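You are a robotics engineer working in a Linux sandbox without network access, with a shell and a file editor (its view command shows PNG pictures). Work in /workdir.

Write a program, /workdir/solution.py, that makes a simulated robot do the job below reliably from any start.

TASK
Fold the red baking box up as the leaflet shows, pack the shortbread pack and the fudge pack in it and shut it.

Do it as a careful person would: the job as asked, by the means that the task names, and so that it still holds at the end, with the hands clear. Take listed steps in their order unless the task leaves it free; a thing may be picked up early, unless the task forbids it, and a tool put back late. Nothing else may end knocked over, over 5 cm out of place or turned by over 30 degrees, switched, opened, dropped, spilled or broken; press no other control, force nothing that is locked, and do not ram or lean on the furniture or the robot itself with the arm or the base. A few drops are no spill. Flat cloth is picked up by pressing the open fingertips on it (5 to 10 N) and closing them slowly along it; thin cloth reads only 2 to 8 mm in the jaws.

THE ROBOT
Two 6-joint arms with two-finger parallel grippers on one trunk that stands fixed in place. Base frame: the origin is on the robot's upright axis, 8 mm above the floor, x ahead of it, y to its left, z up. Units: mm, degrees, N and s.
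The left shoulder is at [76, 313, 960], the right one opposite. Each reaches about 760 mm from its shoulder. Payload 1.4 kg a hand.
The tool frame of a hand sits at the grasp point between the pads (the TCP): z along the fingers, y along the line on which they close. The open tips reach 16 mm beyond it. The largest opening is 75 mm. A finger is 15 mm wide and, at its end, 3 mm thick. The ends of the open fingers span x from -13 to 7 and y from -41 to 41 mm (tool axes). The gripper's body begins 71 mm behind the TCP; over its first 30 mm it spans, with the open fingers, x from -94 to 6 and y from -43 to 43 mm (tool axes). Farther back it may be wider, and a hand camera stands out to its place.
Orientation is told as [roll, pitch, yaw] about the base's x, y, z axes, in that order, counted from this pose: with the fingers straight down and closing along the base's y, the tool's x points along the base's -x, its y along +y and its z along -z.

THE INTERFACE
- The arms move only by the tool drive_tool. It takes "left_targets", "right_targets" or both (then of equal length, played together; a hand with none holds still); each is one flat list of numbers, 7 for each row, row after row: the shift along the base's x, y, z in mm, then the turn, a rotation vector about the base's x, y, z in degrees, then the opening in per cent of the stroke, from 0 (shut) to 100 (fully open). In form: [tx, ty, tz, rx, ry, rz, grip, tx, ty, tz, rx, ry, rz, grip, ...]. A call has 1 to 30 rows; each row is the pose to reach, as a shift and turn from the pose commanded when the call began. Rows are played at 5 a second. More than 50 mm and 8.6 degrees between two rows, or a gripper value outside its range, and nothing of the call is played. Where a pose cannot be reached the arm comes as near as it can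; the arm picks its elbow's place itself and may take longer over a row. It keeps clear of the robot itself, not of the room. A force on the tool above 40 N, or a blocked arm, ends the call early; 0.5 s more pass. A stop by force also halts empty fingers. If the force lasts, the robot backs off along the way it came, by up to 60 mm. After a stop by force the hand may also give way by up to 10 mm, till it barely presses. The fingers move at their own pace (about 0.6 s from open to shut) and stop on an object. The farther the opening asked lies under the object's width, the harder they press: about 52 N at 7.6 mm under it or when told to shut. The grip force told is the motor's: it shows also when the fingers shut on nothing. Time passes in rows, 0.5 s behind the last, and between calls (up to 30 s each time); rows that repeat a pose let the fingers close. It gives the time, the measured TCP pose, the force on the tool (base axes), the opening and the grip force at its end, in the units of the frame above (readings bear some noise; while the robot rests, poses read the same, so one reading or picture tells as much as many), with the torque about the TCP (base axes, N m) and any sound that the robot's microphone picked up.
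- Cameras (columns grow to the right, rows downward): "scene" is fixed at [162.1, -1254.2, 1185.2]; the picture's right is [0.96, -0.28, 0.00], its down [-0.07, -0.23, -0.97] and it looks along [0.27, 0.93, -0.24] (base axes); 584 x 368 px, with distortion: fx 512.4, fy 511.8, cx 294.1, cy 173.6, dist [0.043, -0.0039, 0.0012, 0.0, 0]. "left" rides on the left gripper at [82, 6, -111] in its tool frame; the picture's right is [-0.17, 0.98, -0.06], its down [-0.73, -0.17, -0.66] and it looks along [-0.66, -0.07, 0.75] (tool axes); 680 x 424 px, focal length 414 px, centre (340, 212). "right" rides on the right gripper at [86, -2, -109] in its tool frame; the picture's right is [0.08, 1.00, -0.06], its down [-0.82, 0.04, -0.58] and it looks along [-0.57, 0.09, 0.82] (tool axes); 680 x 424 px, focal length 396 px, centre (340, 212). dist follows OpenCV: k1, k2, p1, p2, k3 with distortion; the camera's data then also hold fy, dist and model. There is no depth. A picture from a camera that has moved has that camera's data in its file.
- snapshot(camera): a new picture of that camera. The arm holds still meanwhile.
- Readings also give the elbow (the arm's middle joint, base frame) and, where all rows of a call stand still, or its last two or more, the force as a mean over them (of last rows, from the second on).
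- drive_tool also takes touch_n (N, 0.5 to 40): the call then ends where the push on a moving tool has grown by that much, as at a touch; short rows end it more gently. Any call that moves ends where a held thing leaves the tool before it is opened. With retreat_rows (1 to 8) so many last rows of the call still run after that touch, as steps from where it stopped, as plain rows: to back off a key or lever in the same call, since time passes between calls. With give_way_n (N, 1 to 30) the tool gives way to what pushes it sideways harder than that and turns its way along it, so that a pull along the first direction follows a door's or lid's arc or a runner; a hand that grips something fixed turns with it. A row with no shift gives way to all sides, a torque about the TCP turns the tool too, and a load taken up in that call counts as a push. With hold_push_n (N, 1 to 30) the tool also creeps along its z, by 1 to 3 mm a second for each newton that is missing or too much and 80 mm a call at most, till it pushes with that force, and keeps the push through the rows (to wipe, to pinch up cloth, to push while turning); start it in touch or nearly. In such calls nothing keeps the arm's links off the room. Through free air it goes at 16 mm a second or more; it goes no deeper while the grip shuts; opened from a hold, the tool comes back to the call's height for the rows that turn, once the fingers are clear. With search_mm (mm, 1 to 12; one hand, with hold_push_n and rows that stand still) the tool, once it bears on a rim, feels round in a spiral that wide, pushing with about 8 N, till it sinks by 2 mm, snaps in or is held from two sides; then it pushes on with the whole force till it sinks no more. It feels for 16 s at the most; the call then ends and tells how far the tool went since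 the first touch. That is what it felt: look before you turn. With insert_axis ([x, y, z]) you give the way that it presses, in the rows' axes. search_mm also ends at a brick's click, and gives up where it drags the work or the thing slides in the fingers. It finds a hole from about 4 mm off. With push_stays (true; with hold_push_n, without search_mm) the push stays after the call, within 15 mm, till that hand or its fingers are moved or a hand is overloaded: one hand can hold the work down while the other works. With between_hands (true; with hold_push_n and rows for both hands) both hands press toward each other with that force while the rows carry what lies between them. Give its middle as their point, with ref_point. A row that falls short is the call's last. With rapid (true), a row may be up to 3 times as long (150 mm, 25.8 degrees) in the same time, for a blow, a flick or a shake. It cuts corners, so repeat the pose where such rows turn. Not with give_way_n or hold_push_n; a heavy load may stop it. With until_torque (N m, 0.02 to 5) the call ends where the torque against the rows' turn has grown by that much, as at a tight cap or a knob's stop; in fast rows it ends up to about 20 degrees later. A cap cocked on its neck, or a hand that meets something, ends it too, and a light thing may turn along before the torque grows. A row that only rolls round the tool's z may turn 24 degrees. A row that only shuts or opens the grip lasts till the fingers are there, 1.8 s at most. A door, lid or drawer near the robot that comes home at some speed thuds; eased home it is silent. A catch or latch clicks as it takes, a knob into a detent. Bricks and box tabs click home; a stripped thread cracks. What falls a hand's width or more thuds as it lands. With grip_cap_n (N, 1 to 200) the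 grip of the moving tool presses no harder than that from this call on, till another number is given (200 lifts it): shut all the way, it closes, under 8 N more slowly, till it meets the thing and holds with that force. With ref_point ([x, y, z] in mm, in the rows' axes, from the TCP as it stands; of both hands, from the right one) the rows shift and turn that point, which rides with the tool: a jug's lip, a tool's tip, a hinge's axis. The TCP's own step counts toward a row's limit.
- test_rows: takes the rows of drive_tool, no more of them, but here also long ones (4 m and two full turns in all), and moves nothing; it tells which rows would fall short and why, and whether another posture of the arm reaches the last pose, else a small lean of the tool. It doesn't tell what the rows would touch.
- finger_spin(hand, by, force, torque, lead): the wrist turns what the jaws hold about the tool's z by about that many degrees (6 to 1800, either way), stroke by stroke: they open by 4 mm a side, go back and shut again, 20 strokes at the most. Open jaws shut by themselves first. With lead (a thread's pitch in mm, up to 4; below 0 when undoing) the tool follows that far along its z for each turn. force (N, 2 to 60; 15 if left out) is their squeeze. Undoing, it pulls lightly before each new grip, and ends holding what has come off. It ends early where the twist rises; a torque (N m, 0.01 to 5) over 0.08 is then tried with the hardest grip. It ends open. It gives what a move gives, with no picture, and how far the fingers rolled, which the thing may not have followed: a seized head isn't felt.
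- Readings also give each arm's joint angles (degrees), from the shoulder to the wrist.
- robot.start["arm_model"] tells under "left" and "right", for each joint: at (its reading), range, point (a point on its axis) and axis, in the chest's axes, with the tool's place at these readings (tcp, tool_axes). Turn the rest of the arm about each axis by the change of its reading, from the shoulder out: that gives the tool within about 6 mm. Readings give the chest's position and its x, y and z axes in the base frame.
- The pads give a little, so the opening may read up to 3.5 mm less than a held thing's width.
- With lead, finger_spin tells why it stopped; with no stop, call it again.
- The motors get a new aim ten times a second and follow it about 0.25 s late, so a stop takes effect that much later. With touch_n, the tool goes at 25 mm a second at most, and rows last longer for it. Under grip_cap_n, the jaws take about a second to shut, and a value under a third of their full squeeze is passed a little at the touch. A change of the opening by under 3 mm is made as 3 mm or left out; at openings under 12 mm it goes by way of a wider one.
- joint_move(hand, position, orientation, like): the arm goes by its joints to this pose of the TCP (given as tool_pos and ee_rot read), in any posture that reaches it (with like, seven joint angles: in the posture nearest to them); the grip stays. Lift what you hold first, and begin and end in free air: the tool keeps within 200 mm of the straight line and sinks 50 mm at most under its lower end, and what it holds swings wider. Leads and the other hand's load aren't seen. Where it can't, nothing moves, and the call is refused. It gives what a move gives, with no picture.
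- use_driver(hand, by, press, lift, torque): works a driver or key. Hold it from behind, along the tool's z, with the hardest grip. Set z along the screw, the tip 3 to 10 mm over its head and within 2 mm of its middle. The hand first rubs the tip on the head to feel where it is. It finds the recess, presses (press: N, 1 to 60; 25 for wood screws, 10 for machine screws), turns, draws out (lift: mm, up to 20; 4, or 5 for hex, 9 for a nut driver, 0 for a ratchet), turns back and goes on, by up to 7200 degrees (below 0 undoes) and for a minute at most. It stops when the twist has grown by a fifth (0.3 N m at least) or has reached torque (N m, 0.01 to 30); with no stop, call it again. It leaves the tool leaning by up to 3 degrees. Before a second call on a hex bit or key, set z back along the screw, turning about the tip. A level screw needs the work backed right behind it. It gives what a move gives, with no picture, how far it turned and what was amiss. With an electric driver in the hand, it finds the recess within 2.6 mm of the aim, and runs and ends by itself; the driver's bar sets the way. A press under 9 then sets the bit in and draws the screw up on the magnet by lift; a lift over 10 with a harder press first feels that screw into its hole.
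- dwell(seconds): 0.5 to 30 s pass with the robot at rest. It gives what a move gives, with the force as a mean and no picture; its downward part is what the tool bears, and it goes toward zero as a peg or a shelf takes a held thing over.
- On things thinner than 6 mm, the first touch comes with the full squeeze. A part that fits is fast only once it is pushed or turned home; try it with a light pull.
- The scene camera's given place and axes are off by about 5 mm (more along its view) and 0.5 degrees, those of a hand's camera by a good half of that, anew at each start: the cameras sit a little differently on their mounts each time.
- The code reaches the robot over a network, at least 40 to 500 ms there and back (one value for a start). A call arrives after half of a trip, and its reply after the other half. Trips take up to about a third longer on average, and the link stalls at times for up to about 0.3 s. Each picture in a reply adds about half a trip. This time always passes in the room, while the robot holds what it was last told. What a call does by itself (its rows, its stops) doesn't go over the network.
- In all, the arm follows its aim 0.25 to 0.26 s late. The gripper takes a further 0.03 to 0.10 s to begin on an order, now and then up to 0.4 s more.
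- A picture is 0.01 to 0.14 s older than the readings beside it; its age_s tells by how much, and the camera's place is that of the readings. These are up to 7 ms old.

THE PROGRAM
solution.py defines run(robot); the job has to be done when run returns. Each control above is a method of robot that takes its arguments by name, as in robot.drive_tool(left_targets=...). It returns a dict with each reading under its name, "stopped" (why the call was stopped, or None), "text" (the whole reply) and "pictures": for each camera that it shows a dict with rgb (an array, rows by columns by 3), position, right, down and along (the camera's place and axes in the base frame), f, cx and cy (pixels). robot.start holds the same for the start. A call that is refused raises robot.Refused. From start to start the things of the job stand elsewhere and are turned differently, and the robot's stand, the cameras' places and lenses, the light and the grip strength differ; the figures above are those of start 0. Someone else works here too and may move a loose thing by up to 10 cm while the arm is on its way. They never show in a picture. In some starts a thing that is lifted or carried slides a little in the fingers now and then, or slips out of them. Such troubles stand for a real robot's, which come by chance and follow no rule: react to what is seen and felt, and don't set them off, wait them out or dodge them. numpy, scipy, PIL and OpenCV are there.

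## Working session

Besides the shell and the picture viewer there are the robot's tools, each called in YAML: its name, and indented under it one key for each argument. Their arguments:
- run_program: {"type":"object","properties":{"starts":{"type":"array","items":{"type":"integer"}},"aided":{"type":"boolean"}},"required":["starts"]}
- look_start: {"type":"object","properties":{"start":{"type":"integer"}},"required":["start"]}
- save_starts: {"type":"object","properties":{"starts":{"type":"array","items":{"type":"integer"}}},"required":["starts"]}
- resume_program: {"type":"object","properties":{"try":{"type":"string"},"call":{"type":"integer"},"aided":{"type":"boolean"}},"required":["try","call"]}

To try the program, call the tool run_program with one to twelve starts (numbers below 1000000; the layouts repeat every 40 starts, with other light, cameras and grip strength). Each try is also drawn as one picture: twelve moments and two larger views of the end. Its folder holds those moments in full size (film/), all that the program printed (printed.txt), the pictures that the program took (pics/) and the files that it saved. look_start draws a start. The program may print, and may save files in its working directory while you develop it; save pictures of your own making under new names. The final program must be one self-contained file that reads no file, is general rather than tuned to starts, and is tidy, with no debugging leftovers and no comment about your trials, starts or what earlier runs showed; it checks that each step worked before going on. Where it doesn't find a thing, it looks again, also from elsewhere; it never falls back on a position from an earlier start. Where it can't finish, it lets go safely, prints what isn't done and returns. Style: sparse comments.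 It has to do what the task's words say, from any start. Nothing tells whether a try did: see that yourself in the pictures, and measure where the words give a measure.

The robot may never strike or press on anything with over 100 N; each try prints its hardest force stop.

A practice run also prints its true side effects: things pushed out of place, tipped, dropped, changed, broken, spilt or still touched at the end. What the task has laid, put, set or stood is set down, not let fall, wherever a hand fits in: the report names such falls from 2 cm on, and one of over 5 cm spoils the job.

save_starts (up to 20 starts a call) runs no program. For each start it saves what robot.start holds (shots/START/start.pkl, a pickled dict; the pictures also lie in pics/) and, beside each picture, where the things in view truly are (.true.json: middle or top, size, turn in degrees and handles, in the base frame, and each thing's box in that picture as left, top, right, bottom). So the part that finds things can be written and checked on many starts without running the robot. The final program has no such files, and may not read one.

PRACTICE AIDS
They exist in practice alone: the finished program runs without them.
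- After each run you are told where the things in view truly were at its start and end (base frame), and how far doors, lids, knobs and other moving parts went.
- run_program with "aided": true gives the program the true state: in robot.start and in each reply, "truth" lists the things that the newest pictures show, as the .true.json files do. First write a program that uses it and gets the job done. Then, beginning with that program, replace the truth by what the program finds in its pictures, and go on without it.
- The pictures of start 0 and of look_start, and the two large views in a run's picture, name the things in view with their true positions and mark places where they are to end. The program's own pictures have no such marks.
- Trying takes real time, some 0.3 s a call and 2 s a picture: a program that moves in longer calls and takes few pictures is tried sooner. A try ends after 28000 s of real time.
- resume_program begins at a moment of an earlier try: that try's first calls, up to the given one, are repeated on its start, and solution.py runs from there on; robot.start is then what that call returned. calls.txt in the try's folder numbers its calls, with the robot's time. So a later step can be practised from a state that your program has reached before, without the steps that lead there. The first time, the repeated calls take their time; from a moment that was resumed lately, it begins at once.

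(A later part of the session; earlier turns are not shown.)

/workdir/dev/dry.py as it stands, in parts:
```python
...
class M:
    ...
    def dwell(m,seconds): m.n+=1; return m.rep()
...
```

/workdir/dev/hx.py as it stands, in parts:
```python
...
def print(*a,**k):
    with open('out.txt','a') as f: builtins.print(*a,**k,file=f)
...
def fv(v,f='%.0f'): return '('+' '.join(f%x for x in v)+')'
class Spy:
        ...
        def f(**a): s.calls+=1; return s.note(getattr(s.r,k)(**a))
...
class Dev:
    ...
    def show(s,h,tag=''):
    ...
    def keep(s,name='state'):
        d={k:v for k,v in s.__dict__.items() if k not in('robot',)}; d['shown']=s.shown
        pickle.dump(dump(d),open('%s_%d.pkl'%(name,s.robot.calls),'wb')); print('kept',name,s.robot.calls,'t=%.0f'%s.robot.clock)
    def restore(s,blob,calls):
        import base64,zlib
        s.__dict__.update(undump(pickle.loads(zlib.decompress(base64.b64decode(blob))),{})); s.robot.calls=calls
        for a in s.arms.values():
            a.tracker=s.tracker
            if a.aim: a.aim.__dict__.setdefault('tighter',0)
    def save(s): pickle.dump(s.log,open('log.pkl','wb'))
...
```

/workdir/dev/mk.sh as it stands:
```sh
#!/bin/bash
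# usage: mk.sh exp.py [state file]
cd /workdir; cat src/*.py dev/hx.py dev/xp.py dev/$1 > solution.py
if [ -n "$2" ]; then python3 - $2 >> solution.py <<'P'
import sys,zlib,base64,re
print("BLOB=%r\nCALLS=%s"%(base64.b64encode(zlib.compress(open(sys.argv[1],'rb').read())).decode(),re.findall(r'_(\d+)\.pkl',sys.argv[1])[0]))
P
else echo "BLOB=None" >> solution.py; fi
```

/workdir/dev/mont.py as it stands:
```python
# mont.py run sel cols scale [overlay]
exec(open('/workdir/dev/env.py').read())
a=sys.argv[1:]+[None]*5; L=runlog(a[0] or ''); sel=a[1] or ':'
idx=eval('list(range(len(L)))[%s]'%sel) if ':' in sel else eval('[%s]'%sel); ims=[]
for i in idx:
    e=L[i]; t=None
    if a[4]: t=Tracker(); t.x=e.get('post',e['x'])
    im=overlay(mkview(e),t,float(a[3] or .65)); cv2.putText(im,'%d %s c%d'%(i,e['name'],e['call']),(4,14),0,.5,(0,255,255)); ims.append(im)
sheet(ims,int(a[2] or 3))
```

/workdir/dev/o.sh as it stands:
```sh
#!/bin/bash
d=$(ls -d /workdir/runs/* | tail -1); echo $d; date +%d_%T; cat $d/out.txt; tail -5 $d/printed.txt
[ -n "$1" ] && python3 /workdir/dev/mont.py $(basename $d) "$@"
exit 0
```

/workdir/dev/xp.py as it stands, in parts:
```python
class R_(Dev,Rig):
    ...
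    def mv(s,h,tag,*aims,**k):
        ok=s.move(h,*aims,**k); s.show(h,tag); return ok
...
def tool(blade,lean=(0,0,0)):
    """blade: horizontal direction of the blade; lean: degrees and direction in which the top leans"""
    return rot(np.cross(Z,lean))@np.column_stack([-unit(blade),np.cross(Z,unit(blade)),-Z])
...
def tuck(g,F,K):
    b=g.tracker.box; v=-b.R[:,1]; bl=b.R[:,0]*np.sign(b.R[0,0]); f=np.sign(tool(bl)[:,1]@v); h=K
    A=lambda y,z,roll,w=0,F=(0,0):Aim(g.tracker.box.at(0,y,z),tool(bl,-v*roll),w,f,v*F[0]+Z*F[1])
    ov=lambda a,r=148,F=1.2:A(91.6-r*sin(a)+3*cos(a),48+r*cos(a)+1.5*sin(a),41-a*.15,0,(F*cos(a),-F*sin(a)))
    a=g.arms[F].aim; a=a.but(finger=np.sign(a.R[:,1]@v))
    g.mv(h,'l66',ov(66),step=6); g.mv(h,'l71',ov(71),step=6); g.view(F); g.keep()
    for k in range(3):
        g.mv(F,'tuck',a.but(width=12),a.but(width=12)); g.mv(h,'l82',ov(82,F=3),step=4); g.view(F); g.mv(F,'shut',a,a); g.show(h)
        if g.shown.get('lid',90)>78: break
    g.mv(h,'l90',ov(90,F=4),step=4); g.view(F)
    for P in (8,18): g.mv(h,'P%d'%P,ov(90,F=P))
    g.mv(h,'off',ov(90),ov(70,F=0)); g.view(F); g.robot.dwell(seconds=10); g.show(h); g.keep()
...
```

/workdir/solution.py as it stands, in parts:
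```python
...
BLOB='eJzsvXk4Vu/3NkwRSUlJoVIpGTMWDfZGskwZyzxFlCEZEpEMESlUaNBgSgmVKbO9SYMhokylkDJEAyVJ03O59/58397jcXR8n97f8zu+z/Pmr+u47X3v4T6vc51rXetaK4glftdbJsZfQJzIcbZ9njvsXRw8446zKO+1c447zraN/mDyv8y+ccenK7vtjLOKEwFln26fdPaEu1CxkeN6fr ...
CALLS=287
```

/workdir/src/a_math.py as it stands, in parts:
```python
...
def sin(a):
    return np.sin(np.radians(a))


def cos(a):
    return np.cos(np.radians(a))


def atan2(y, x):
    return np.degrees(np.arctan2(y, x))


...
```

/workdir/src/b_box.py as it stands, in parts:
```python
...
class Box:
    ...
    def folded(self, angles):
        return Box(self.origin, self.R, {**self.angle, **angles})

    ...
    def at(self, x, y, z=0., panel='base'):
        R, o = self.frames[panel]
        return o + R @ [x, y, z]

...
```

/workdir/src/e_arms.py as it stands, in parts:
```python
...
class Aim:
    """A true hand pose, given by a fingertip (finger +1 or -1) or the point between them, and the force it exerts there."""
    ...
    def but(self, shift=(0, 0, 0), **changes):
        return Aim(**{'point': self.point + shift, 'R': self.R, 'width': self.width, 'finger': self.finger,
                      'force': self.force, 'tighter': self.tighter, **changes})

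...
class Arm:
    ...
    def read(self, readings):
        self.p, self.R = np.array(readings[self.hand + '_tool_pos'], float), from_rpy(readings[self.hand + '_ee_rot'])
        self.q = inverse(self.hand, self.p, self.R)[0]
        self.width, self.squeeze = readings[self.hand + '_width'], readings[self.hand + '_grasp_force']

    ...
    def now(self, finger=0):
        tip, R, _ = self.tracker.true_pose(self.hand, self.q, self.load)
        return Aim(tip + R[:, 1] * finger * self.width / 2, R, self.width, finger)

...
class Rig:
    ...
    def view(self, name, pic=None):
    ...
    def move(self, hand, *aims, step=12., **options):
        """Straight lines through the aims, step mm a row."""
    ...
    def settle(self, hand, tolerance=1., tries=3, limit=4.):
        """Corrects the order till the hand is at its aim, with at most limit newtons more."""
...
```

```bash
cd /workdir; dev/o.sh : 3 .6
```

```text
/workdir/runs/065_start51
04_15:34:33
288 press r at (-1 -86 53) e (-1 2 2) r (0 1 0) F (0.3 -0.2 -25.9) |28 w0/40 
290 un45 l at (-3 309 16) e (-3 -23 -8) r (-5 0 0) F (0.3 5.7 0.6) |8 w0/39  flap=74.7 lid=0.2 back=3.4
291 rest l at (-2 295 32) e (-2 -3 0) r (-1 0 0) F (0.3 0.7 0.7) |7 w0/40  flap=75.2 back=5.4
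kept state 292 t=610
look left #0 0.66
296 grip l at (2 316 21) e (2 -2 -1) r (-0 0 0) F (-0.0 0.4 0.3) |3 w15/0  flap=67.5
297 lift l at (2 263 145) e (1 -2 -2) r (-1 0 0) F (0.1 0.2 1.8) |1 w3/6  flap=64.6 front=90.5 lid=4.0 dB(1 -0 2 -0 1)
298 down l at (2 301 77) e (2 -4 -3) r (-1 -0 0) F (-0.3 0.8 1.4) |3 w3/6  front=89.4 lid=2.2
299 open l at (-0 304 127) e (-1 -1 -0) r (0 0 -0) F (0.2 0.0 -0.0) |1 w50/0  flap=75.2 lid=1.2
302 under l at (-4 303 5) e (-4 -1 -2) r (0 1 -0) F (0.1 0.4 0.6) |6 w0/40 
304 up30 l at (-3 262 95) e (-3 0 -2) r (-0 0 0) F (-0.3 -0.2 0.2) |3 w0/40  lid=3.7 back=29.7
305 up90 l at (-1 94 196) e (-1 -0 1) r (-0 0 -0) F (0.1 -0.9 -0.2) |5 w0/40  flap=75.9 lid=10.3 back=82.3
306 l30 l at (-2 21 175) e (-2 1 -2) r (-0 0 0) F (-0.2 -0.8 -0.8) |5 w0/40  lid=29.1 back=90.6
307 l45 l at (-1 -10 152) e (-1 1 -1) r (0 0 -0) F (0.0 -0.5 -0.2) |4 w0/40  lid=44.6
308 l60 l at (-0 -34 123) e (-0 1 -1) r (-0 0 -0) F (-0.1 -0.8 -1.9) |4 w0/40  lid=59.6
kept state 308 t=646
309 l66 l at (-1 -42 107) e (-1 1 -2) r (0 -0 0) F (-0.0 -0.1 -0.2) |3 w0/41  lid=66.5
310 l71 l at (-1 -45 100) e (-1 2 2) r (-0 0 0) F (-0.0 -1.1 -2.1) |6 w0/40  lid=69.6
kept state 311 t=649
312 tuck r at (-1 -84 53) e (-1 3 2) r (2 -0 0) F (-0.6 -0.1 -27.3) |25 w10/0  rim=89.3 flap=90.8 inner=89.9 lid=66.1 dB(1 -0 1 -0 1)
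313 l82 l at (-1 -45 107) e (-1 9 37) r (-1 2 0) F (1.3 -8.7 -13.8) |21 w0/40  lid=67.4
315 shut r at (-0 -86 52) e (-0 1 1) r (0 1 -0) F (0.2 -0.2 -25.8) |27 w0/40  flap=93.1 rim=95.2 inner=85.1 lid=76.0 RBE=93.7
315  l at (3 -51 86) e (3 3 16) r (-1 1 -0) F (0.6 -4.5 -8.4) |9 w0/40 
316 tuck r at (-1 -84 53) e (-1 4 2) r (1 -0 0) F (-0.1 -0.8 -25.6) |24 w10/0  flap=115.9 lid=80.1
317 l82 l at (4 -53 71) e (4 2 1) r (0 -0 0) F (-0.1 -1.5 -3.8) |8 w0/40  flap=118.3 lid=81.5 RBE=92.7
319 shut r at (-3 -87 50) e (-2 1 -1) r (-1 0 -0) F (0.3 -1.3 -23.5) |29 w0/40  rim=94.0 flap=95.3 front=90.2 lid=83.6 RFE=90.1
319  l at (-1 -52 67) e (-1 3 -4) r (1 0 0) F (-0.0 -0.7 -2.7) |4 w0/40 
320 l90 l at (-4 -49 47) e (-4 7 -3) r (2 1 0) F (0.4 -1.0 -3.5) |6 w0/40  flap=94.8 lid=91.6
322 P8 l at (-4 -50 47) e (-4 6 -3) r (2 1 0) F (0.5 -1.0 -7.7) |10 w0/40 
323 P18 l at (-3 -51 50) e (-3 5 0) r (1 1 0) F (0.1 -0.9 -19.9) |18 w0/40 
324 off l at (-2 -43 94) e (-2 3 -6) r (1 1 -0) F (0.0 -0.1 0.1) |4 w0/40  lid=77.5 back=85.8 LBE=90.2
326  l at (-2 -43 94) e (-2 3 -6) r (1 1 -0) F (0.0 -0.1 0.1) |2 w0/40 
kept state 326 t=678
```

```bash
cd /workdir; grep -v '^   ' runs/060_start51/out.txt | cut -c1-150; tail -22 runs/060_start51/solution.py | cut -c1-220
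```

```text
220 up l at (-52 247 16) e (0 -1 1) r (-0 0 -0) F (0.7 0.1 -2.3) |2 w74/0 
235 up l at (-51 246 16) e (1 0 1) r (0 -0 -0) F (0.3 -0.1 -1.7) |4 w74/0 
250 up l at (-53 248 16) e (-1 1 1) r (-0 0 0) F (0.3 -0.1 -0.8) |4 w74/0  LW=10.0
265 up l at (-52 246 15) e (-0 -1 1) r (-0 0 -0) F (0.6 0.1 -1.5) |4 w74/0  LW=21.5
266 a60 l at (-112 247 25) e (-12 2 -2) r (0 2 0) F (5.4 -0.0 1.5) |9 w60/2  LW=45.1 lid=1.4
267  l at (-109 248 27) e (-9 3 0) r (0 2 0) F (6.3 -0.2 0.2) |10 w60/4  LW=51.1 lid=0.7
268 a100 l at (-71 248 33) e (8 3 2) r (1 -1 -0) F (5.9 -0.7 -1.6) |7 w60/3  LW=114.5 lid=0.0
270  l at (-68 247 31) e (11 2 0) r (1 -2 -0) F (3.7 -2.1 -1.8) |3 w60/2  LW=120.4
271 over l at (-55 247 22) e (6 2 -2) r (0 -2 0) F (2.5 -1.8 -1.8) |7 w60/1  LW=144.5
272 flat l at (-48 245 9) e (4 0 1) r (0 -1 -0) F (0.3 -1.7 -11.7) |13 w60/0  LW=172.0
273 free l at (-101 246 63) e (1 1 -1) r (0 -0 0) F (-0.2 -0.1 1.8) |2 w60/0  LW=92.4
kept state 273 t=569
276 release r at (-1 61 79) e (-0 -1 -4) r (-0 0 0) F (0.0 -0.1 0.9) |6 w70/0 
280 hold r at (-2 -89 51) e (-2 -1 -0) r (-0 0 0) F (-0.1 0.1 -10.2) |15 w0/40 
kept state 280 t=585
283 under l at (3 313 5) e (3 10 -2) r (1 -1 0) F (-0.5 -3.4 -1.8) |7 w0/40  flap=100.0
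285 up30 l at (-4 262 96) e (-4 -0 -2) r (0 1 -0) F (0.4 0.4 1.4) |4 w0/40  flap=95.1 lid=1.4 back=7.6
286 up90 l at (-2 91 197) e (-2 -4 2) r (-1 0 -1) F (0.3 -0.2 -0.3) |5 w0/40 
287 l30 l at (-0 16 176) e (-0 -4 -1) r (-1 -0 -0) F (-0.0 0.3 0.1) |2 w0/40 
288 l45 l at (0 -14 152) e (0 -3 -2) r (-0 -0 -0) F (-0.0 0.2 0.3) |4 w0/40 
289 l60 l at (0 -36 121) e (0 -1 -3) r (0 -0 -0) F (0.0 -0.3 -0.6) |4 w0/40 
kept state 289 t=607
292 l75 l at (1 -49 85) e (1 1 -3) r (0 -0 0) F (-0.1 -0.3 -0.6) |5 w0/40  back=6.3 lid=0.5 dB(1 -6 0 0 0)
294 l83 l at (-1 -53 63) e (-1 2 -4) r (0 0 -0) F (0.0 0.0 -0.6) |5 w0/39  dB(1 -6 0 0 0)
295 l90 l at (0 -55 47) e (0 1 -3) r (0 -0 0) F (-0.1 0.0 -0.7) |6 w0/40  dB(1 -6 0 0 0)
297 P5 l at (-4 -47 38) e (-4 9 -12) r (3 0 0) F (-0.0 0.3 -1.9) |5 w0/40  dB(1 -6 0 0 0)
298 P10 l at (-4 -33 19) e (-4 24 -31) r (7 0 1) F (-0.5 -0.2 -3.4) |5 w0/40  dB(1 -6 0 0 0)
299 P18 l at (-7 -23 5) e (-7 33 -45) r (9 0 1) F (-0.8 0.7 -8.1) |7 w0/40  dB(1 -6 0 0 0)
300 off l at (-2 -44 95) e (-2 2 -5) r (1 0 0) F (-0.0 0.3 1.2) |2 w0/40  dB(1 -6 0 0 0)
302  l at (-2 -44 95) e (-2 2 -5) r (1 0 0) F (-0.0 0.3 1.2) |3 w0/40  dB(1 -6 0 0 0)
    g.mv(h,'l30',ov(15),ov(30)); g.mv(h,'l45',ov(45),step=6); g.mv(h,'l60',ov(60),step=6); g.keep()
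    a=g.arms[F].aim; g.move(F,a.but(force=0*Z),a.but(force=0*Z,shift=30*Z+70*v,width=75)); g.view(F)
    g.mv(h,'l75',ov(75),step=6); g.view(F); g.mv(h,'l83',ov(83),step=4); g.mv(h,'l90',ov(90),step=4); g.view(F)
    for P in (5,10,18): g.mv(h,'P%d'%P,ov(90,F=P))
    g.mv(h,'off',ov(90),ov(70,F=0)); g.view(F); g.robot.dwell(seconds=10); g.show(h)
def run(robot):
    g=R_(Spy(robot)); g.restore(BLOB,CALLS); F='right'; K='left'
    try:
        n='left wing'
        for k in range(4):
            pinch(g,K,n,39.7,5)
            if g.shown.get(n,0)>15: break
        flatten(g,K,n,39.7,5,top=174,M=170,press=10); g.keep()
        g.park(K)
        a=g.arms[F].aim; g.mv(F,'release',a.but(force=0*Z),a.but(force=0*Z,shift=30*Z-10*Y),a.but(force=0*Z,shift=80*Z-30*Y),step=6)
        A=lambda z,f=0:Aim(g.tracker.box.at(0,-88,z),tool(X,-30*Y),0,force=-f*Z)
        g.travel({F:A(100).but(width=75)}); g.look(F); g.move(F,A(90),A(58)); g.mv(F,'hold',A(51),A(51,10),step=4); g.keep()
        close(g,F,K)
    except SystemExit: pass
    finally: g.save()
BLOB='eJzsvXk0V98bNlyIJIQyRJFQGVIZIpxjiFuayBhlJhkqRIYGylxp0iw0iQwN0oDOEVKGSElKSYZKAyFJGd6bz+n39a53rdZ6ep/3Wb/neb/+2sv5nM/nDNe+7uva+973DuM4qvpl3OjfjoS5+7i2+jm5eLn5Jezj0N3s7Jmwj8uC+cfI0fFBCfvYdTe5JqxPmAu62xrffZRTdoPCJT+G+O
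CALLS=205
```

```bash
cd /workdir; cat > dev/x1.py <<'E'
def run(robot):
    g=R_(Spy(robot)); g.restore(BLOB,CALLS); F='right'; K='left'
    try:
        a=g.arms[F].aim; g.mv(F,'press',a.but(force=-24*Z+2*Y))
        tuck(g,F,K)
        g.move(K,g.arms[K].aim.but(shift=60*Z+40*Y)); g.move(F,a.but(force=0*Z),a.but(force=0*Z,shift=30*Z-60*Y,width=75)); g.show(F); g.view(F); g.robot.dwell(seconds=30); g.show(F); g.view('scene')
    except SystemExit: pass
    finally: g.save()
E
python3 - <<'E'
s=open('dev/xp.py').read()
i=s.index("    g.mv(h,'l66',ov(66)"); j=s.index("    for P in (8,18)")
s=s[:i]+'''    def ang():
        p=b.R.T@(g.arms[h].now(f).point-b.origin); return atan2(91.6-p[1],p[2]-48)+1
    g.mv(h,'l66',ov(67),step=6); g.view(F)
    for k in range(6):
        g.mv(F,'tuck',a.but(width=14),a.but(width=14)); g.mv(h,'push',ov(ang()+1,F=7),step=4); g.view(F); g.mv(F,'shut',a.but(width=2),a.but(width=2)); g.show(h,'%.1f'%ang())
        if ang()>80 or g.arms[F].now().point[2]<b.origin[2]+44: break
    if g.shown.get('flap',90)<80: raise SystemExit
    g.move(F,a); g.mv(h,'l90',ov(90,F=4),step=4); g.view(F)
'''+s[j:]
s=s.replace("for P in (8,18)","for P in (10,)")
open('dev/xp.py','w').write(s)
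E
dev/mk.sh x1.py runs/064_start51/state_313.pkl
```

```text
(no output)
```

resume_program:
  try: "064_start51"
  call: 313
  aided: true

```text
start 51: the program ran to its end; ended at 664 s after 7 calls; force stops 0; side effects: baking box front is still touched; baking box roll is still touched; baking box inner is still touched; baking box lid is still touched; baking box flap is still touched; picture: runs/066_start51/film.png
truly, at the start (base frame, mm): red baking box middle [349.0, -44.0, 743.0], turned 1.0 degrees; shortbread pack middle [352.0, -476.0, 751.0], turned 47.0 degrees; red baking box inside top [349.0, -42.0, 744.0], turned 1.0 degrees; fudge pack middle [570.0, 185.0, 751.0], turned 167.0 degrees; red baking box inner wall middle [352.0, -214.0, 743.0], turned to 0.0 degrees (shut 90.0, open 0.0); red baking box wall top middle [351.0, -187.0, 743.0], turned to -0.0 degrees (shut 90.0, open 0.0); red baking box front wall middle [351.0, -160.0, 743.0], turned to -0.0 degrees (shut 90.0, open 0.0); red baking box left front ear middle [241.0, -163.0, 743.0], turned to -0.0 degrees (shut 90.0, open 0.0); red baking box lid flap middle [343.0, 288.0, 743.0], turned to 0.0 degrees (shut 90.0, open 0.0); red baking box right front ear middle [462.0, -160.0, 743.0], turned to -0.0 degrees (shut 90.0, open 0.0); red baking box left side middle [238.0, -46.0, 743.0], turned to 0.0 degrees (shut 90.0, open 0.0); red baking box right side middle [460.0, -42.0, 743.0], turned to 0.0 degrees (shut 90.0, open 0.0); red baking box left lid wing middle [244.0, 184.0, 743.0], turned to 0.0 degrees (shut 90.0, open 0.0); red baking box lid middle [345.0, 182.0, 743.0], turned to 0.0 degrees (shut 90.0, open 0.0); leaflet middle [650.0, -171.0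, 874.0], turned -89.0 degrees; red baking box right lid wing middle [446.0, 187.0, 743.0], turned to 0.0 degrees (shut 90.0, open 0.0)
truly, at the end (base frame, mm): red baking box middle [384.0, -35.0, 743.0], turned 0.0 degrees; shortbread pack middle [352.0, -476.0, 751.0], turned 47.0 degrees; red baking box inside top [384.0, -33.0, 745.0], turned 0.0 degrees; fudge pack middle [577.0, 185.0, 751.0], turned 167.0 degrees; red baking box wall top middle [384.0, -123.0, 791.0], turned to 95.1 degrees (shut 90.0, open 0.0); red baking box front wall middle [384.0, -127.0, 767.0], turned to 89.5 degrees (shut 90.0, open 0.0); red baking box inner wall middle [384.0, -120.0, 767.0], turned to 85.4 degrees (shut 90.0, open 0.0); red baking box lid middle [384.0, -14.0, 832.0], turned to 67.8 degrees (shut 90.0, open 0.0); red baking box lid flap middle [384.0, -106.0, 862.0], turned to 62.5 degrees (shut 90.0, open 0.0); red baking box right lid wing middle [465.0, -26.0, 817.0], turned to 94.8 degrees (shut 90.0, open 0.0); red baking box left lid wing middle [303.0, -26.0, 817.0], turned to 92.3 degrees (shut 90.0, open 0.0); red baking box right side middle [470.0, -34.0, 767.0], turned to 90.5 degrees (shut 90.0, open 0.0); red baking box left side middle [298.0, -35.0, 767.0], turned to 90.0 degrees (shut 90.0, open 0.0); red baking box back wall middle [384.0, 60.0, 767.0], turned to 83.7 degrees (shut 90.0, open 0.0); red baking box right back ear middle [443.0, 54.0, 767.0], turned to 89.3 degrees (shut 90.0, open 0.0); red baking box left back ear middle [324.0, 54.0, 767.0], turned to 89.2 degrees (shut 90.0, open 0.0)
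truly, parts that move: red baking box inner wall turns from 90 (shut) to 0 (open) degrees: 0 at the start, 0 to 86.4 on the way, 85.4 at the end; red baking box wall top turns from 90 (shut) to 0 (open) degrees: -0 at the start, -0 to 95.1 on the way, 95.1 at the end; red baking box front wall turns from 90 (shut) to 0 (open) degrees: -0 at the start, -0 to 90.1 on the way, 89.5 at the end; red baking box left front ear turns from 90 (shut) to 0 (open) degrees: -0 at the start, -0 to -0 on the way, -0 at the end; red baking box lid flap turns from 90 (shut) to 0 (open) degrees: 0 at the start, 0 to 86.7 on the way, 62.5 at the end; red baking box right front ear turns from 90 (shut) to 0 (open) degrees: -0 at the start, -0 to -0 on the way, -0 at the end; red baking box left side turns from 90 (shut) to 0 (open) degrees: 0 at the start, 0 to 90.1 on the way, 90 at the end; red baking box right side turns from 90 (shut) to 0 (open) degrees: 0 at the start, 0 to 90.5 on the way, 90.5 at the end
```

```bash
cd /workdir; dev/o.sh : 3 .6
```

```text
/workdir/runs/066_start51
04_15:38:09
314 press r at (-2 -85 53) e (-2 3 2) r (0 1 0) F (0.5 1.3 -24.1) |26 w0/40  front=90.1
315 l66 l at (-1 -37 114) e (-1 6 7) r (1 0 0) F (0.5 -2.9 -2.6) |6 w0/40  front=89.4 flap=51.3 lid=64.0 back=89.8
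317 tuck r at (2 -98 33) e (2 -10 -18) r (-2 -1 0) F (-1.4 1.3 -21.5) |17 w15/13  rim=93.1 lid=67.4 flap=62.2 back=84.0 RBE=89.3 LBE=89.2 dB(2 -8 0 -0 0)
318 push l at (3 -33 118) e (3 5 2) r (1 0 1) F (-0.1 -5.1 -7.8) |8 w0/41  dB(2 -8 0 -0 0)
320 shut r at (3 -99 33) e (3 -11 -18) r (-2 -1 0) F (-0.8 0.1 -20.4) |17 w14/43  rim=95.1 inner=85.4 dB(2 -8 0 -0 0)
320 61.7 l at (3 -34 118) e (3 5 2) r (1 0 1) F (-0.1 -5.0 -7.9) |7 w0/40  dB(2 -8 0 -0 0)
```

```bash
cd /workdir; cat >> dev/xp.py <<'E'
def tuck2(g,F,K,f0=54):
    b=g.tracker.box; v=-b.R[:,1]; bl=b.R[:,0]*np.sign(b.R[0,0]); f=np.sign(tool(bl)[:,1]@v)
    A=lambda y,z,roll,w=0,F=(0,0),k=1:Aim(b.at(0,y,z),tool(bl,-v*roll),w,f*k,v*F[0]+Z*F[1])
    def ov(a,r,roll,M=180,w=0,k=1,up=0): return A(91.6-r*sin(a)+3*cos(a),48+r*cos(a)+1.5*sin(a)+up,roll,w,(M/r*cos(a),-M/r*sin(a)),k)
    a=g.arms[F].aim; g.move(F,a.but(force=0*Z),a.but(force=0*Z,shift=20*Z+50*v))
    g.mv(K,'l69',ov(69,105,40),step=8)
    g.move(F,A(-140,130,-20,74),ov(70,141,-20,0,74,-1,40)); g.view(F); g.mv(F,'land',ov(70,141,-20,90,74,-1),step=6)
    g.move(K,ov(55,100,40,0),A(125,70,20),A(112,20,5),A(106,8,5)); g.mv(K,'stop',A(106,-1.5,5),A(106,-1.5,5,0,(2,-16)),step=4); g.show(F); g.keep()
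    def T(lid,flap,d,below,push,down):
        k=b.folded({'back':np.interp(push,[0,5],[89,85]),'lid':lid,'flap':flap}); p=k.at(0,312.5+d,-1.5,'flap')-below*Z
        R,o=k.frames['lid']; depth=(p-o)@R[:,2]+1.5; tau=np.degrees(np.arcsin(depth/74))-(180-k.angle['back']-lid)
        return Aim(p,tool(bl,v*tau),74,f,-v*push-Z*down)
    g.mv(F,'t80',T(71,f0,39.7,8,0,1.2),T(72,80,39.7,8,3,1.5),step=5); g.view(F)
    g.mv(F,'t108',T(74,95,39.7,7,4.5,1.5),T(75,108,39.7,6,5.5,1.5),step=5); g.settle(F,3,2); g.show(F); g.view(F)
    g.mv(F,'d35',T(81,108,35,0,5.5,3),step=4)
    g.mv(F,'d22',T(86,105,22,0,5.5,3),step=4); g.view(F); g.arms[F].extra*=0
    g.mv(F,'rel',ov(84,100,5,400,74,-1),step=4)
    g.move(K,A(106,-1.5,5),A(116,10,15),A(170,110,20))
    g.mv(F,'home',ov(88,110,15,500,30,-1),ov(90,125,15,1500,30,-1),step=6)
    g.mv(F,'off',ov(90,125,15,0,30,-1),ov(90,160,0,0,75,-1,70)); g.view(F); g.robot.dwell(seconds=30); g.show(F); g.view('scene'); g.keep()
E
cat > dev/x1.py <<'E'
def run(robot):
    g=R_(Spy(robot)); g.restore(BLOB,CALLS); F='right'; K='left'
    try:
        tuck2(g,F,K)
    except SystemExit: pass
    finally: g.save()
E
dev/mk.sh x1.py runs/064_start51/state_313.pkl;  cd dev; python3 dry.py 11 | tail -20
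```

```text
calls 21 rows 107
```

resume_program:
  try: "064_start51"
  call: 313
  aided: true

```text
start 51: the program ran to its end; ended at 726 s after 23 calls; force stops 0; side effects: baking box lid is still touched; picture: runs/067_start51/film.png
truly, at the start (base frame, mm): red baking box middle [349.0, -44.0, 743.0], turned 1.0 degrees; shortbread pack middle [352.0, -476.0, 751.0], turned 47.0 degrees; red baking box inside top [349.0, -42.0, 744.0], turned 1.0 degrees; fudge pack middle [570.0, 185.0, 751.0], turned 167.0 degrees; red baking box inner wall middle [352.0, -214.0, 743.0], turned to 0.0 degrees (shut 90.0, open 0.0); red baking box wall top middle [351.0, -187.0, 743.0], turned to -0.0 degrees (shut 90.0, open 0.0); red baking box front wall middle [351.0, -160.0, 743.0], turned to -0.0 degrees (shut 90.0, open 0.0); red baking box left front ear middle [241.0, -163.0, 743.0], turned to -0.0 degrees (shut 90.0, open 0.0); red baking box lid flap middle [343.0, 288.0, 743.0], turned to 0.0 degrees (shut 90.0, open 0.0); red baking box right front ear middle [462.0, -160.0, 743.0], turned to -0.0 degrees (shut 90.0, open 0.0); red baking box left side middle [238.0, -46.0, 743.0], turned to 0.0 degrees (shut 90.0, open 0.0); red baking box right side middle [460.0, -42.0, 743.0], turned to 0.0 degrees (shut 90.0, open 0.0); red baking box left lid wing middle [244.0, 184.0, 743.0], turned to 0.0 degrees (shut 90.0, open 0.0); red baking box lid middle [345.0, 182.0, 743.0], turned to 0.0 degrees (shut 90.0, open 0.0); leaflet middle [650.0, -171.0, 874.0], turned -89.0 degrees; red baking box right lid wing middle [446.0, 187.0, 743.0], turned to 0.0 degrees (shut 90.0, open 0.0)
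truly, at the end (base frame, mm): red baking box middle [381.0, -35.0, 743.0], turned 1.0 degrees; shortbread pack middle [352.0, -476.0, 751.0], turned 47.0 degrees; red baking box inside top [381.0, -33.0, 745.0], turned 1.0 degrees; fudge pack middle [577.0, 185.0, 751.0], turned 167.0 degrees; red baking box lid flap middle [381.0, -109.0, 845.0], turned to 75.5 degrees (shut 90.0, open 0.0); red baking box wall top middle [382.0, -123.0, 791.0], turned to 88.9 degrees (shut 90.0, open 0.0); red baking box front wall middle [382.0, -127.0, 767.0], turned to 89.4 degrees (shut 90.0, open 0.0); red baking box lid middle [381.0, -18.0, 826.0], turned to 71.6 degrees (shut 90.0, open 0.0); red baking box back wall middle [380.0, 59.0, 767.0], turned to 84.6 degrees (shut 90.0, open 0.0); red baking box right lid wing middle [462.0, -28.0, 810.0], turned to 93.3 degrees (shut 90.0, open 0.0); red baking box left lid wing middle [299.0, -29.0, 810.0], turned to 91.1 degrees (shut 90.0, open 0.0); red baking box right side middle [467.0, -34.0, 767.0], turned to 90.5 degrees (shut 90.0, open 0.0); red baking box left side middle [294.0, -36.0, 767.0], turned to 90.0 degrees (shut 90.0, open 0.0); leaflet middle [650.0, -171.0, 874.0], turned -89.0 degrees
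truly, parts that move: red baking box inner wall turns from 90 (shut) to 0 (open) degrees: 0 at the start, 0 to 90.3 on the way, 90.2 at the end; red baking box wall top turns from 90 (shut) to 0 (open) degrees: -0 at the start, -0 to 88.9 on the way, 88.9 at the end; red baking box front wall turns from 90 (shut) to 0 (open) degrees: -0 at the start, -0 to 89.4 on the way, 89.4 at the end; red baking box left front ear turns from 90 (shut) to 0 (open) degrees: -0 at the start, -0 to -0 on the way, -0 at the end; red baking box lid flap turns from 90 (shut) to 0 (open) degrees: 0 at the start, 0 to 145.5 on the way, 75.5 at the end; red baking box right front ear turns from 90 (shut) to 0 (open) degrees: -0 at the start, -0 to -0 on the way, -0 at the end; red baking box left side turns from 90 (shut) to 0 (open) degrees: 0 at the start, 0 to 90.1 on the way, 90 at the end; red baking box right side turns from 90 (shut) to 0 (open) degrees: 0 at the start, 0 to 90.5 on the way, 90.5 at the end
```

```bash
cd /workdir; dev/o.sh : 3 .6
```

```text
/workdir/runs/067_start51
04_15:42:14
315 l69 l at (-1 -5 84) e (-1 -0 -3) r (0 0 -0) F (0.0 0.0 -0.9) |2 w0/40  lid=71.9 dB(-0 3 0 1 0)
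318 land r at (-3 -42 95) e (-3 -2 -3) r (-1 1 -0) F (0.2 -0.2 0.1) |2 w74/0  dB(-0 3 0 1 0)
320 stop l at (-3 106 2) e (-3 0 3) r (-0 0 0) F (0.2 -2.0 -16.3) |20 w0/40  lid=71.4 dB(-0 3 0 1 0)
320  r at (-3 -42 95) e (-3 -2 -3) r (-1 1 -0) F (0.2 -0.1 0.0) |2 w74/0  dB(-0 3 0 1 0)
kept state 320 t=673
321 t80 r at (1 -78 74) e (1 10 4) r (3 0 0) F (-0.3 1.5 -5.0) |3 w72/1  back=88.9 flap=76.6 lid=65.9 dB(-0 3 0 -0 0)
323 t108 r at (2 -41 70) e (2 28 9) r (6 -0 1) F (0.1 1.4 -3.8) |3 w72/1  back=88.0 lid=58.2 flap=106.9 dB(-0 3 0 -0 0)
325  r at (-0 -52 66) e (-0 17 5) r (5 0 -0) F (-1.2 -2.6 -4.9) |6 w72/4  back=90.0 lid=60.3 flap=111.9 dB(-3 -0 0 -0 0)
327 d35 r at (-3 -65 52) e (-3 6 -2) r (2 1 0) F (-0.7 -0.9 -4.2) |8 w72/2  back=90.5 flap=123.7 lid=74.6 dB(-5 -3 0 -0 0)
328 d22 r at (-3 -62 58) e (-3 12 5) r (4 1 -0) F (-0.6 -1.9 -7.5) |7 w72/5  back=85.7 lid=77.9 RBE=89.4 LBE=89.3 dB(-5 -2 0 -0 0)
330 rel r at (-1 18 89) e (-1 26 29) r (8 1 0) F (0.2 -2.1 -15.5) |14 w73/9  flap=122.3 lid=68.7 dB(-3 1 0 -0 0)
332 home r at (3 43 117) e (3 77 68) r (20 -1 0) F (2.3 -3.7 -33.4) |30 w34/45  flap=145.5 lid=89.3 RW=93.5 LW=91.4 back=86.9 dB(-1 25 60 1 41)
333 off r at (2 -68 119) e (2 0 -1) r (0 -0 -0) F (-0.4 -0.1 -0.6) |4 w75/0  flap=75.5 lid=71.6 back=84.6 dB(-1 -8 0 1 0)
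335  r at (2 -68 119) e (2 1 -1) r (0 -0 -0) F (-0.4 -0.1 -0.6) |4 w75/0  dB(-1 -8 0 1 0)
kept state 336 t=725
```

```bash
cd /workdir; python3 - <<'E'
import cv2,glob,numpy as np
a=cv2.imread('dev/a.png'); fs=sorted(glob.glob('runs/067_start51/film/*')); print([f.split('/')[-1] for f in fs], cv2.imread(fs[0]).shape)
E
```

```text
['00_653s.png', '01_653s.png', '02_689s.png', '03_689s.png', '04_689s.png', '05_725s.png', '06_725s.png', '07_726s.png', '08_726s.png', '09_726s.png', '10_726s.png', '11_726s.png'] (400, 640, 3)
```

View /workdir/dev/a.png

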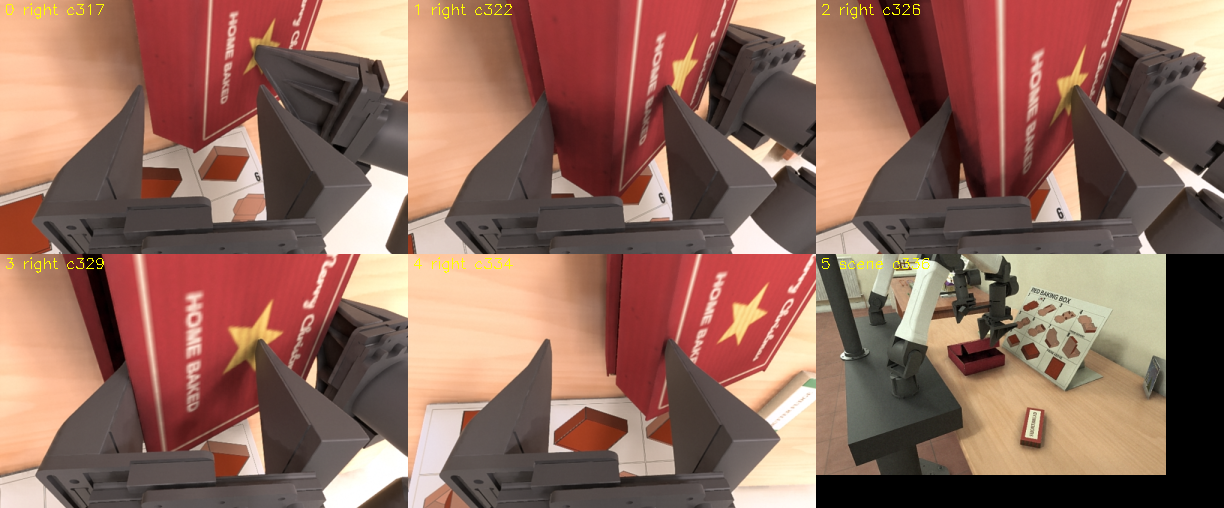

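```bash
cd /workdir; python3 - <<'E'
s=open('dev/xp.py').read()
i=s.index("    a=g.arms[F].aim; g.move(F,a.but(force=0*Z),a.but(force=0*Z,shift=20*Z+50*v))"); j=s.index("    def T(lid,flap")
s=s[:i]+"    if first:\n"+''.join('    '+l+'\n' for l in s[i:j].splitlines())+s[j:]
s=s.replace("def tuck2(g,F,K,f0=54)","def tuck2(g,F,K,f0=54,first=True)").replace("np.interp(push,[0,5],[89,85])","89")
i=s.index("    g.mv(F,'t80'")
s=s[:i]+'''    g.mv(F,'t80',T(71,f0,39.7,8,0,1.2),T(71,80,39.7,7,1,3),step=5)
    g.mv(F,'t108',T(71,95,39.7,5,1.5,3.5),T(71,106,39.7,2,1.5,3.5),step=5); g.settle(F,3,2); g.show(F); g.view(F)
    g.mv(F,'d35',T(76,106,34,0,1,4),step=4)
    g.mv(F,'d22',T(82,103,22,0,1,5),step=4); g.view(F); g.arms[F].extra*=0
    g.mv(F,'rel',ov(84,115,-8,500,74,-1),step=4)
    g.mv(F,'down',ov(88,122,4,500,74,-1),ov(90,122,8,600,74,-1),step=4)
    g.mv(F,'home',ov(90,122,8,1500,74,-1),step=6)
    g.mv(F,'off',ov(90,122,8,0,74,-1),ov(90,160,-10,0,75,-1,90)); g.view(F)
    g.move(K,A(106,-1.5,5),A(116,10,15),A(170,110,20)); g.robot.dwell(seconds=30); g.show(F); g.view('scene'); g.keep()
'''
open('dev/xp.py','w').write(s)
E
sed -i 's/tuck2(g,F,K)/tuck2(g,F,K,first=False)/' dev/x1.py
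dev/mk.sh x1.py runs/067_start51/state_320.pkl;  cd dev; python3 dry.py 11 | tail -20
```

```text
calls 14 rows 52
```

resume_program:
  try: "067_start51"
  call: 320
  aided: true

```text
start 51: the program ran to its end; ended at 727 s after 16 calls; force stops 0; side effects: baking box lid is still touched; picture: runs/068_start51/film.png
truly, at the start (base frame, mm): red baking box middle [349.0, -44.0, 743.0], turned 1.0 degrees; shortbread pack middle [352.0, -476.0, 751.0], turned 47.0 degrees; red baking box inside top [349.0, -42.0, 744.0], turned 1.0 degrees; fudge pack middle [570.0, 185.0, 751.0], turned 167.0 degrees; red baking box inner wall middle [352.0, -214.0, 743.0], turned to 0.0 degrees (shut 90.0, open 0.0); red baking box wall top middle [351.0, -187.0, 743.0], turned to -0.0 degrees (shut 90.0, open 0.0); red baking box front wall middle [351.0, -160.0, 743.0], turned to -0.0 degrees (shut 90.0, open 0.0); red baking box left front ear middle [241.0, -163.0, 743.0], turned to -0.0 degrees (shut 90.0, open 0.0); red baking box lid flap middle [343.0, 288.0, 743.0], turned to 0.0 degrees (shut 90.0, open 0.0); red baking box right front ear middle [462.0, -160.0, 743.0], turned to -0.0 degrees (shut 90.0, open 0.0); red baking box left side middle [238.0, -46.0, 743.0], turned to 0.0 degrees (shut 90.0, open 0.0); red baking box right side middle [460.0, -42.0, 743.0], turned to 0.0 degrees (shut 90.0, open 0.0); red baking box left lid wing middle [244.0, 184.0, 743.0], turned to 0.0 degrees (shut 90.0, open 0.0); red baking box lid middle [345.0, 182.0, 743.0], turned to 0.0 degrees (shut 90.0, open 0.0); leaflet middle [650.0, -171.0, 874.0], turned -89.0 degrees; red baking box right lid wing middle [446.0, 187.0, 743.0],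 turned to 0.0 degrees (shut 90.0, open 0.0)
truly, at the end (base frame, mm): red baking box middle [379.0, -104.0, 743.0], turned 0.0 degrees; shortbread pack middle [352.0, -476.0, 751.0], turned 47.0 degrees; red baking box inside top [379.0, -102.0, 745.0], turned 0.0 degrees; fudge pack middle [577.0, 185.0, 751.0], turned 167.0 degrees; red baking box lid flap middle [380.0, -146.0, 905.0], turned to 58.7 degrees (shut 90.0, open 0.0); red baking box lid middle [379.0, -65.0, 850.0], turned to 57.7 degrees (shut 90.0, open 0.0); red baking box right lid wing middle [460.0, -80.0, 839.0], turned to 94.8 degrees (shut 90.0, open 0.0); red baking box left lid wing middle [298.0, -81.0, 839.0], turned to 92.3 degrees (shut 90.0, open 0.0); red baking box wall top middle [380.0, -193.0, 791.0], turned to 88.9 degrees (shut 90.0, open 0.0); red baking box inner wall middle [380.0, -189.0, 767.0], turned to 90.3 degrees (shut 90.0, open 0.0); red baking box front wall middle [380.0, -196.0, 767.0], turned to 89.4 degrees (shut 90.0, open 0.0); red baking box right side middle [466.0, -104.0, 767.0], turned to 90.5 degrees (shut 90.0, open 0.0); red baking box left side middle [293.0, -105.0, 767.0], turned to 90.0 degrees (shut 90.0, open 0.0); red baking box back wall middle [379.0, -7.0, 767.0], turned to 78.2 degrees (shut 90.0, open 0.0); red baking box right back ear middle [438.0, -17.0, 767.0], turned to 92.5 degrees (shut 90.0, open 0.0); red baking box left back ear middle [319.0, -17.0, 767.0], turned to 92.3 degrees (shut 90.0, open 0.0)
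truly, parts that move: red baking box inner wall turns from 90 (shut) to 0 (open) degrees: 0 at the start, 0 to 90.3 on the way, 90.3 at the end; red baking box wall top turns from 90 (shut) to 0 (open) degrees: -0 at the start, -0 to 88.9 on the way, 88.9 at the end; red baking box front wall turns from 90 (shut) to 0 (open) degrees: -0 at the start, -0 to 89.4 on the way, 89.4 at the end; red baking box left front ear turns from 90 (shut) to 0 (open) degrees: -0 at the start, -0 to -0 on the way, -0 at the end; red baking box lid flap turns from 90 (shut) to 0 (open) degrees: 0 at the start, 0 to 60.8 on the way, 58.7 at the end; red baking box right front ear turns from 90 (shut) to 0 (open) degrees: -0 at the start, -0 to -0 on the way, -0 at the end; red baking box left side turns from 90 (shut) to 0 (open) degrees: 0 at the start, 0 to 90.1 on the way, 90 at the end; red baking box right side turns from 90 (shut) to 0 (open) degrees: 0 at the start, 0 to 90.5 on the way, 90.5 at the end
```

```bash
cd /workdir; dev/o.sh : 3 .6
```

```text
/workdir/runs/068_start51
04_15:44:34
321 t80 r at (0 -92 66) e (0 -1 -1) r (0 0 0) F (-0.2 1.1 -4.2) |3 w74/1  back=89.7 flap=60.8 dB(-0 4 0 -0 0)
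322 t108 r at (-1 -93 78) e (-1 -19 12) r (-0 1 0) F (-0.7 4.0 -13.8) |17 w75/7  flap=56.8 lid=68.7 dB(-0 4 0 -0 0)
324  r at (-2 -93 77) e (-2 -19 12) r (-0 1 0) F (0.7 6.3 -23.5) |27 w75/8  back=89.2 flap=55.9 lid=69.6 dB(-0 4 0 -0 0)
326 d35 r at (-2 -93 77) e (-2 -17 19) r (1 1 0) F (0.4 5.3 -27.1) |30 w75/8  dB(-0 4 0 -0 0)
327 d22 r at (-0 -91 82) e (-0 -13 29) r (4 2 1) F (0.2 4.3 -33.7) |33 w75/8  back=87.7 lid=70.2 dB(1 3 0 1 0)
329 rel r at (2 -17 97) e (2 5 36) r (6 0 1) F (-0.7 4.3 -20.8) |16 w75/8  back=86.8 lid=71.5 dB(1 3 0 1 0)
330 down r at (1 -7 117) e (1 23 67) r (12 2 1) F (-1.7 2.9 -35.8) |27 w75/8  flap=55.4 lid=62.4 dB(1 3 0 1 0)
331 home r at (-2 -9 112) e (-2 22 62) r (12 2 0) F (-1.6 3.2 -40.5) |34 w75/9  flap=54.9 dB(1 3 0 1 0)
332 off r at (-2 -68 139) e (-2 0 -1) r (0 0 -0) F (0.3 -0.4 0.7) |4 w74/0  flap=58.7 lid=57.7 back=78.3 dB(-3 -77 0 -0 0)
335  r at (-2 -68 139) e (-2 1 -1) r (0 0 -0) F (0.3 -0.5 0.7) |2 w74/0  dB(-3 -77 0 -0 0)
kept state 336 t=726
```

View /workdir/dev/a.png

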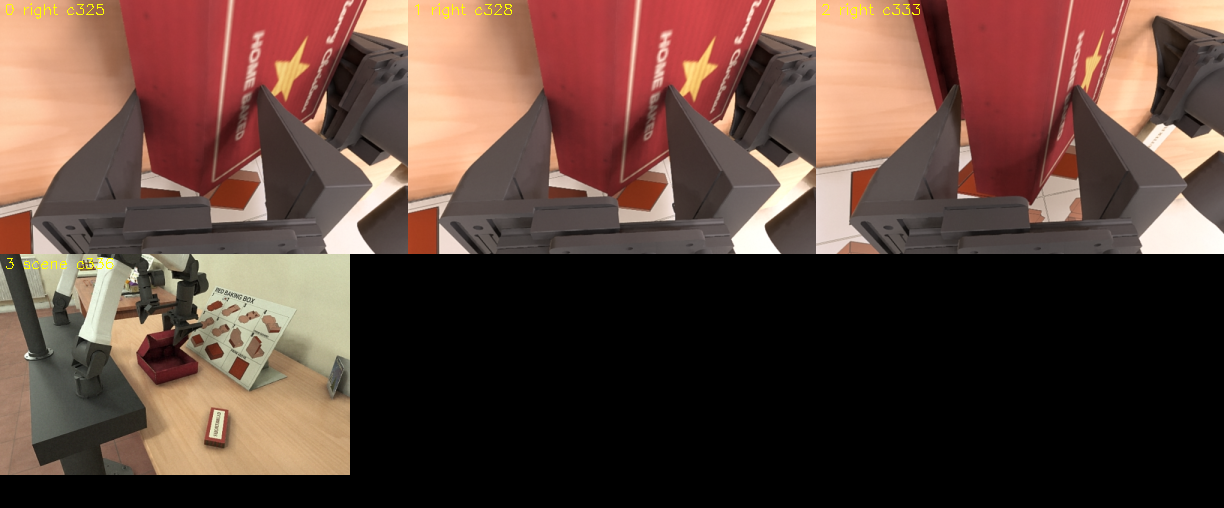

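```bash
cd /workdir; python3 - <<'E'
s=open('dev/xp.py').read()
i=s.index("    def T(lid,flap")
s=s[:i]+'''    def T(lid,flap,d,push,down,e=45):
        k=b.folded({'back':88,'lid':lid,'flap':flap}); p=k.at(0,312.5+d,-1.5,'flap'); r=k.at(0,312.5-e,-1.5,'lid')
        return Aim(r,tool(bl,v*atan2((r-p)[2],(p-r)@v)),np.linalg.norm(r-p),-f,-v*push-Z*down)
    def st(): print('   front',fv(b.R.T@(g.arms[F].now(f).point-b.origin)))
    g.mv(F,'t40',T(72,40,28,0,1.2),step=5)
    g.mv(F,'t80',T(72,60,28,0,1.2),T(72,80,28,1.5,1.5),step=5); st()
    g.mv(F,'t108',T(72,95,28,2.5,1.5),T(72,108,28,3,1.5),step=5); st(); g.settle(F,2.5,3); g.show(F); st(); g.view(F)
    if g.shown.get('flap',100)<92: raise SystemExit
    g.mv(F,'in',T(82,108,28,3,2),step=4); st(); g.view(F); g.arms[F].extra*=0
    g.mv(F,'rel',T(84,95,18,1,3),T(86,80,6,0,4),step=4); st()
    g.mv(F,'down',ov(90,128,8,500,45,-1),step=4)
    g.mv(F,'home',ov(90,128,8,1500,45,-1),step=6)
    g.mv(F,'off',ov(90,128,8,0,45,-1),ov(90,150,-10,0,75,-1,90)); g.view(F)
    g.move(K,A(106,-1.5,5),A(116,10,15),A(170,110,20)); g.robot.dwell(seconds=30); g.show(F); g.view('scene'); g.keep()
'''
open('dev/xp.py','w').write(s)
E
dev/mk.sh x1.py runs/067_start51/state_320.pkl;  cd dev; python3 dry.py 11 | tail -20
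```

```text
calls 4 rows 11
```

resume_program:
  try: "067_start51"
  call: 320
  aided: true

```text
start 51: the program ran to its end; ended at 726 s after 15 calls; force stops 0; side effects: none; picture: runs/069_start51/film.png
truly, at the start (base frame, mm): red baking box middle [349.0, -44.0, 743.0], turned 1.0 degrees; shortbread pack middle [352.0, -476.0, 751.0], turned 47.0 degrees; red baking box inside top [349.0, -42.0, 744.0], turned 1.0 degrees; fudge pack middle [570.0, 185.0, 751.0], turned 167.0 degrees; red baking box inner wall middle [352.0, -214.0, 743.0], turned to 0.0 degrees (shut 90.0, open 0.0); red baking box wall top middle [351.0, -187.0, 743.0], turned to -0.0 degrees (shut 90.0, open 0.0); red baking box front wall middle [351.0, -160.0, 743.0], turned to -0.0 degrees (shut 90.0, open 0.0); red baking box left front ear middle [241.0, -163.0, 743.0], turned to -0.0 degrees (shut 90.0, open 0.0); red baking box lid flap middle [343.0, 288.0, 743.0], turned to 0.0 degrees (shut 90.0, open 0.0); red baking box right front ear middle [462.0, -160.0, 743.0], turned to -0.0 degrees (shut 90.0, open 0.0); red baking box left side middle [238.0, -46.0, 743.0], turned to 0.0 degrees (shut 90.0, open 0.0); red baking box right side middle [460.0, -42.0, 743.0], turned to 0.0 degrees (shut 90.0, open 0.0); red baking box left lid wing middle [244.0, 184.0, 743.0], turned to 0.0 degrees (shut 90.0, open 0.0); red baking box lid middle [345.0, 182.0, 743.0], turned to 0.0 degrees (shut 90.0, open 0.0); leaflet middle [650.0, -171.0, 874.0], turned -89.0 degrees; red baking box right lid wing middle [446.0, 187.0, 743.0], turned to 0.0 degrees (shut 90.0, open 0.0)
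truly, at the end (base frame, mm): shortbread pack middle [352.0, -476.0, 751.0], turned 47.0 degrees; fudge pack middle [577.0, 185.0, 751.0], turned 167.0 degrees; red baking box wall top middle [383.0, -114.0, 791.0], turned to 88.9 degrees (shut 90.0, open 0.0); red baking box lid flap middle [383.0, -106.0, 780.0], turned to 89.0 degrees (shut 90.0, open 0.0); red baking box front wall middle [383.0, -117.0, 767.0], turned to 89.4 degrees (shut 90.0, open 0.0); red baking box back wall middle [382.0, 67.0, 767.0], turned to 87.2 degrees (shut 90.0, open 0.0); red baking box lid middle [382.0, -18.0, 795.0], turned to 89.9 degrees (shut 90.0, open 0.0); red baking box left lid wing middle [301.0, -23.0, 777.0], turned to 92.3 degrees (shut 90.0, open 0.0); red baking box right lid wing middle [463.0, -22.0, 777.0], turned to 94.8 degrees (shut 90.0, open 0.0); red baking box left side middle [296.0, -26.0, 767.0], turned to 90.0 degrees (shut 90.0, open 0.0); red baking box right side middle [469.0, -25.0, 767.0], turned to 90.5 degrees (shut 90.0, open 0.0); leaflet middle [650.0, -171.0, 874.0], turned -89.0 degrees
truly, parts that move: red baking box inner wall turns from 90 (shut) to 0 (open) degrees: 0 at the start, 0 to 0 on the way, 0 at the end; red baking box wall top turns from 90 (shut) to 0 (open) degrees: -0 at the start, -0 to 88.9 on the way, 88.9 at the end; red baking box front wall turns from 90 (shut) to 0 (open) degrees: -0 at the start, -0 to 89.4 on the way, 89.4 at the end; red baking box left front ear turns from 90 (shut) to 0 (open) degrees: -0 at the start, -0 to -0 on the way, -0 at the end; red baking box lid flap turns from 90 (shut) to 0 (open) degrees: 0 at the start, 0 to 109 on the way, 89 at the end; red baking box right front ear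 turns from 90 (shut) to 0 (open) degrees: -0 at the start, -0 to -0 on the way, -0 at the end; red baking box left side turns from 90 (shut) to 0 (open) degrees: 0 at the start, 0 to 90.1 on the way, 90 at the end; red baking box right side turns from 90 (shut) to 0 (open) degrees: 0 at the start, 0 to 90.5 on the way, 90.5 at the end
```

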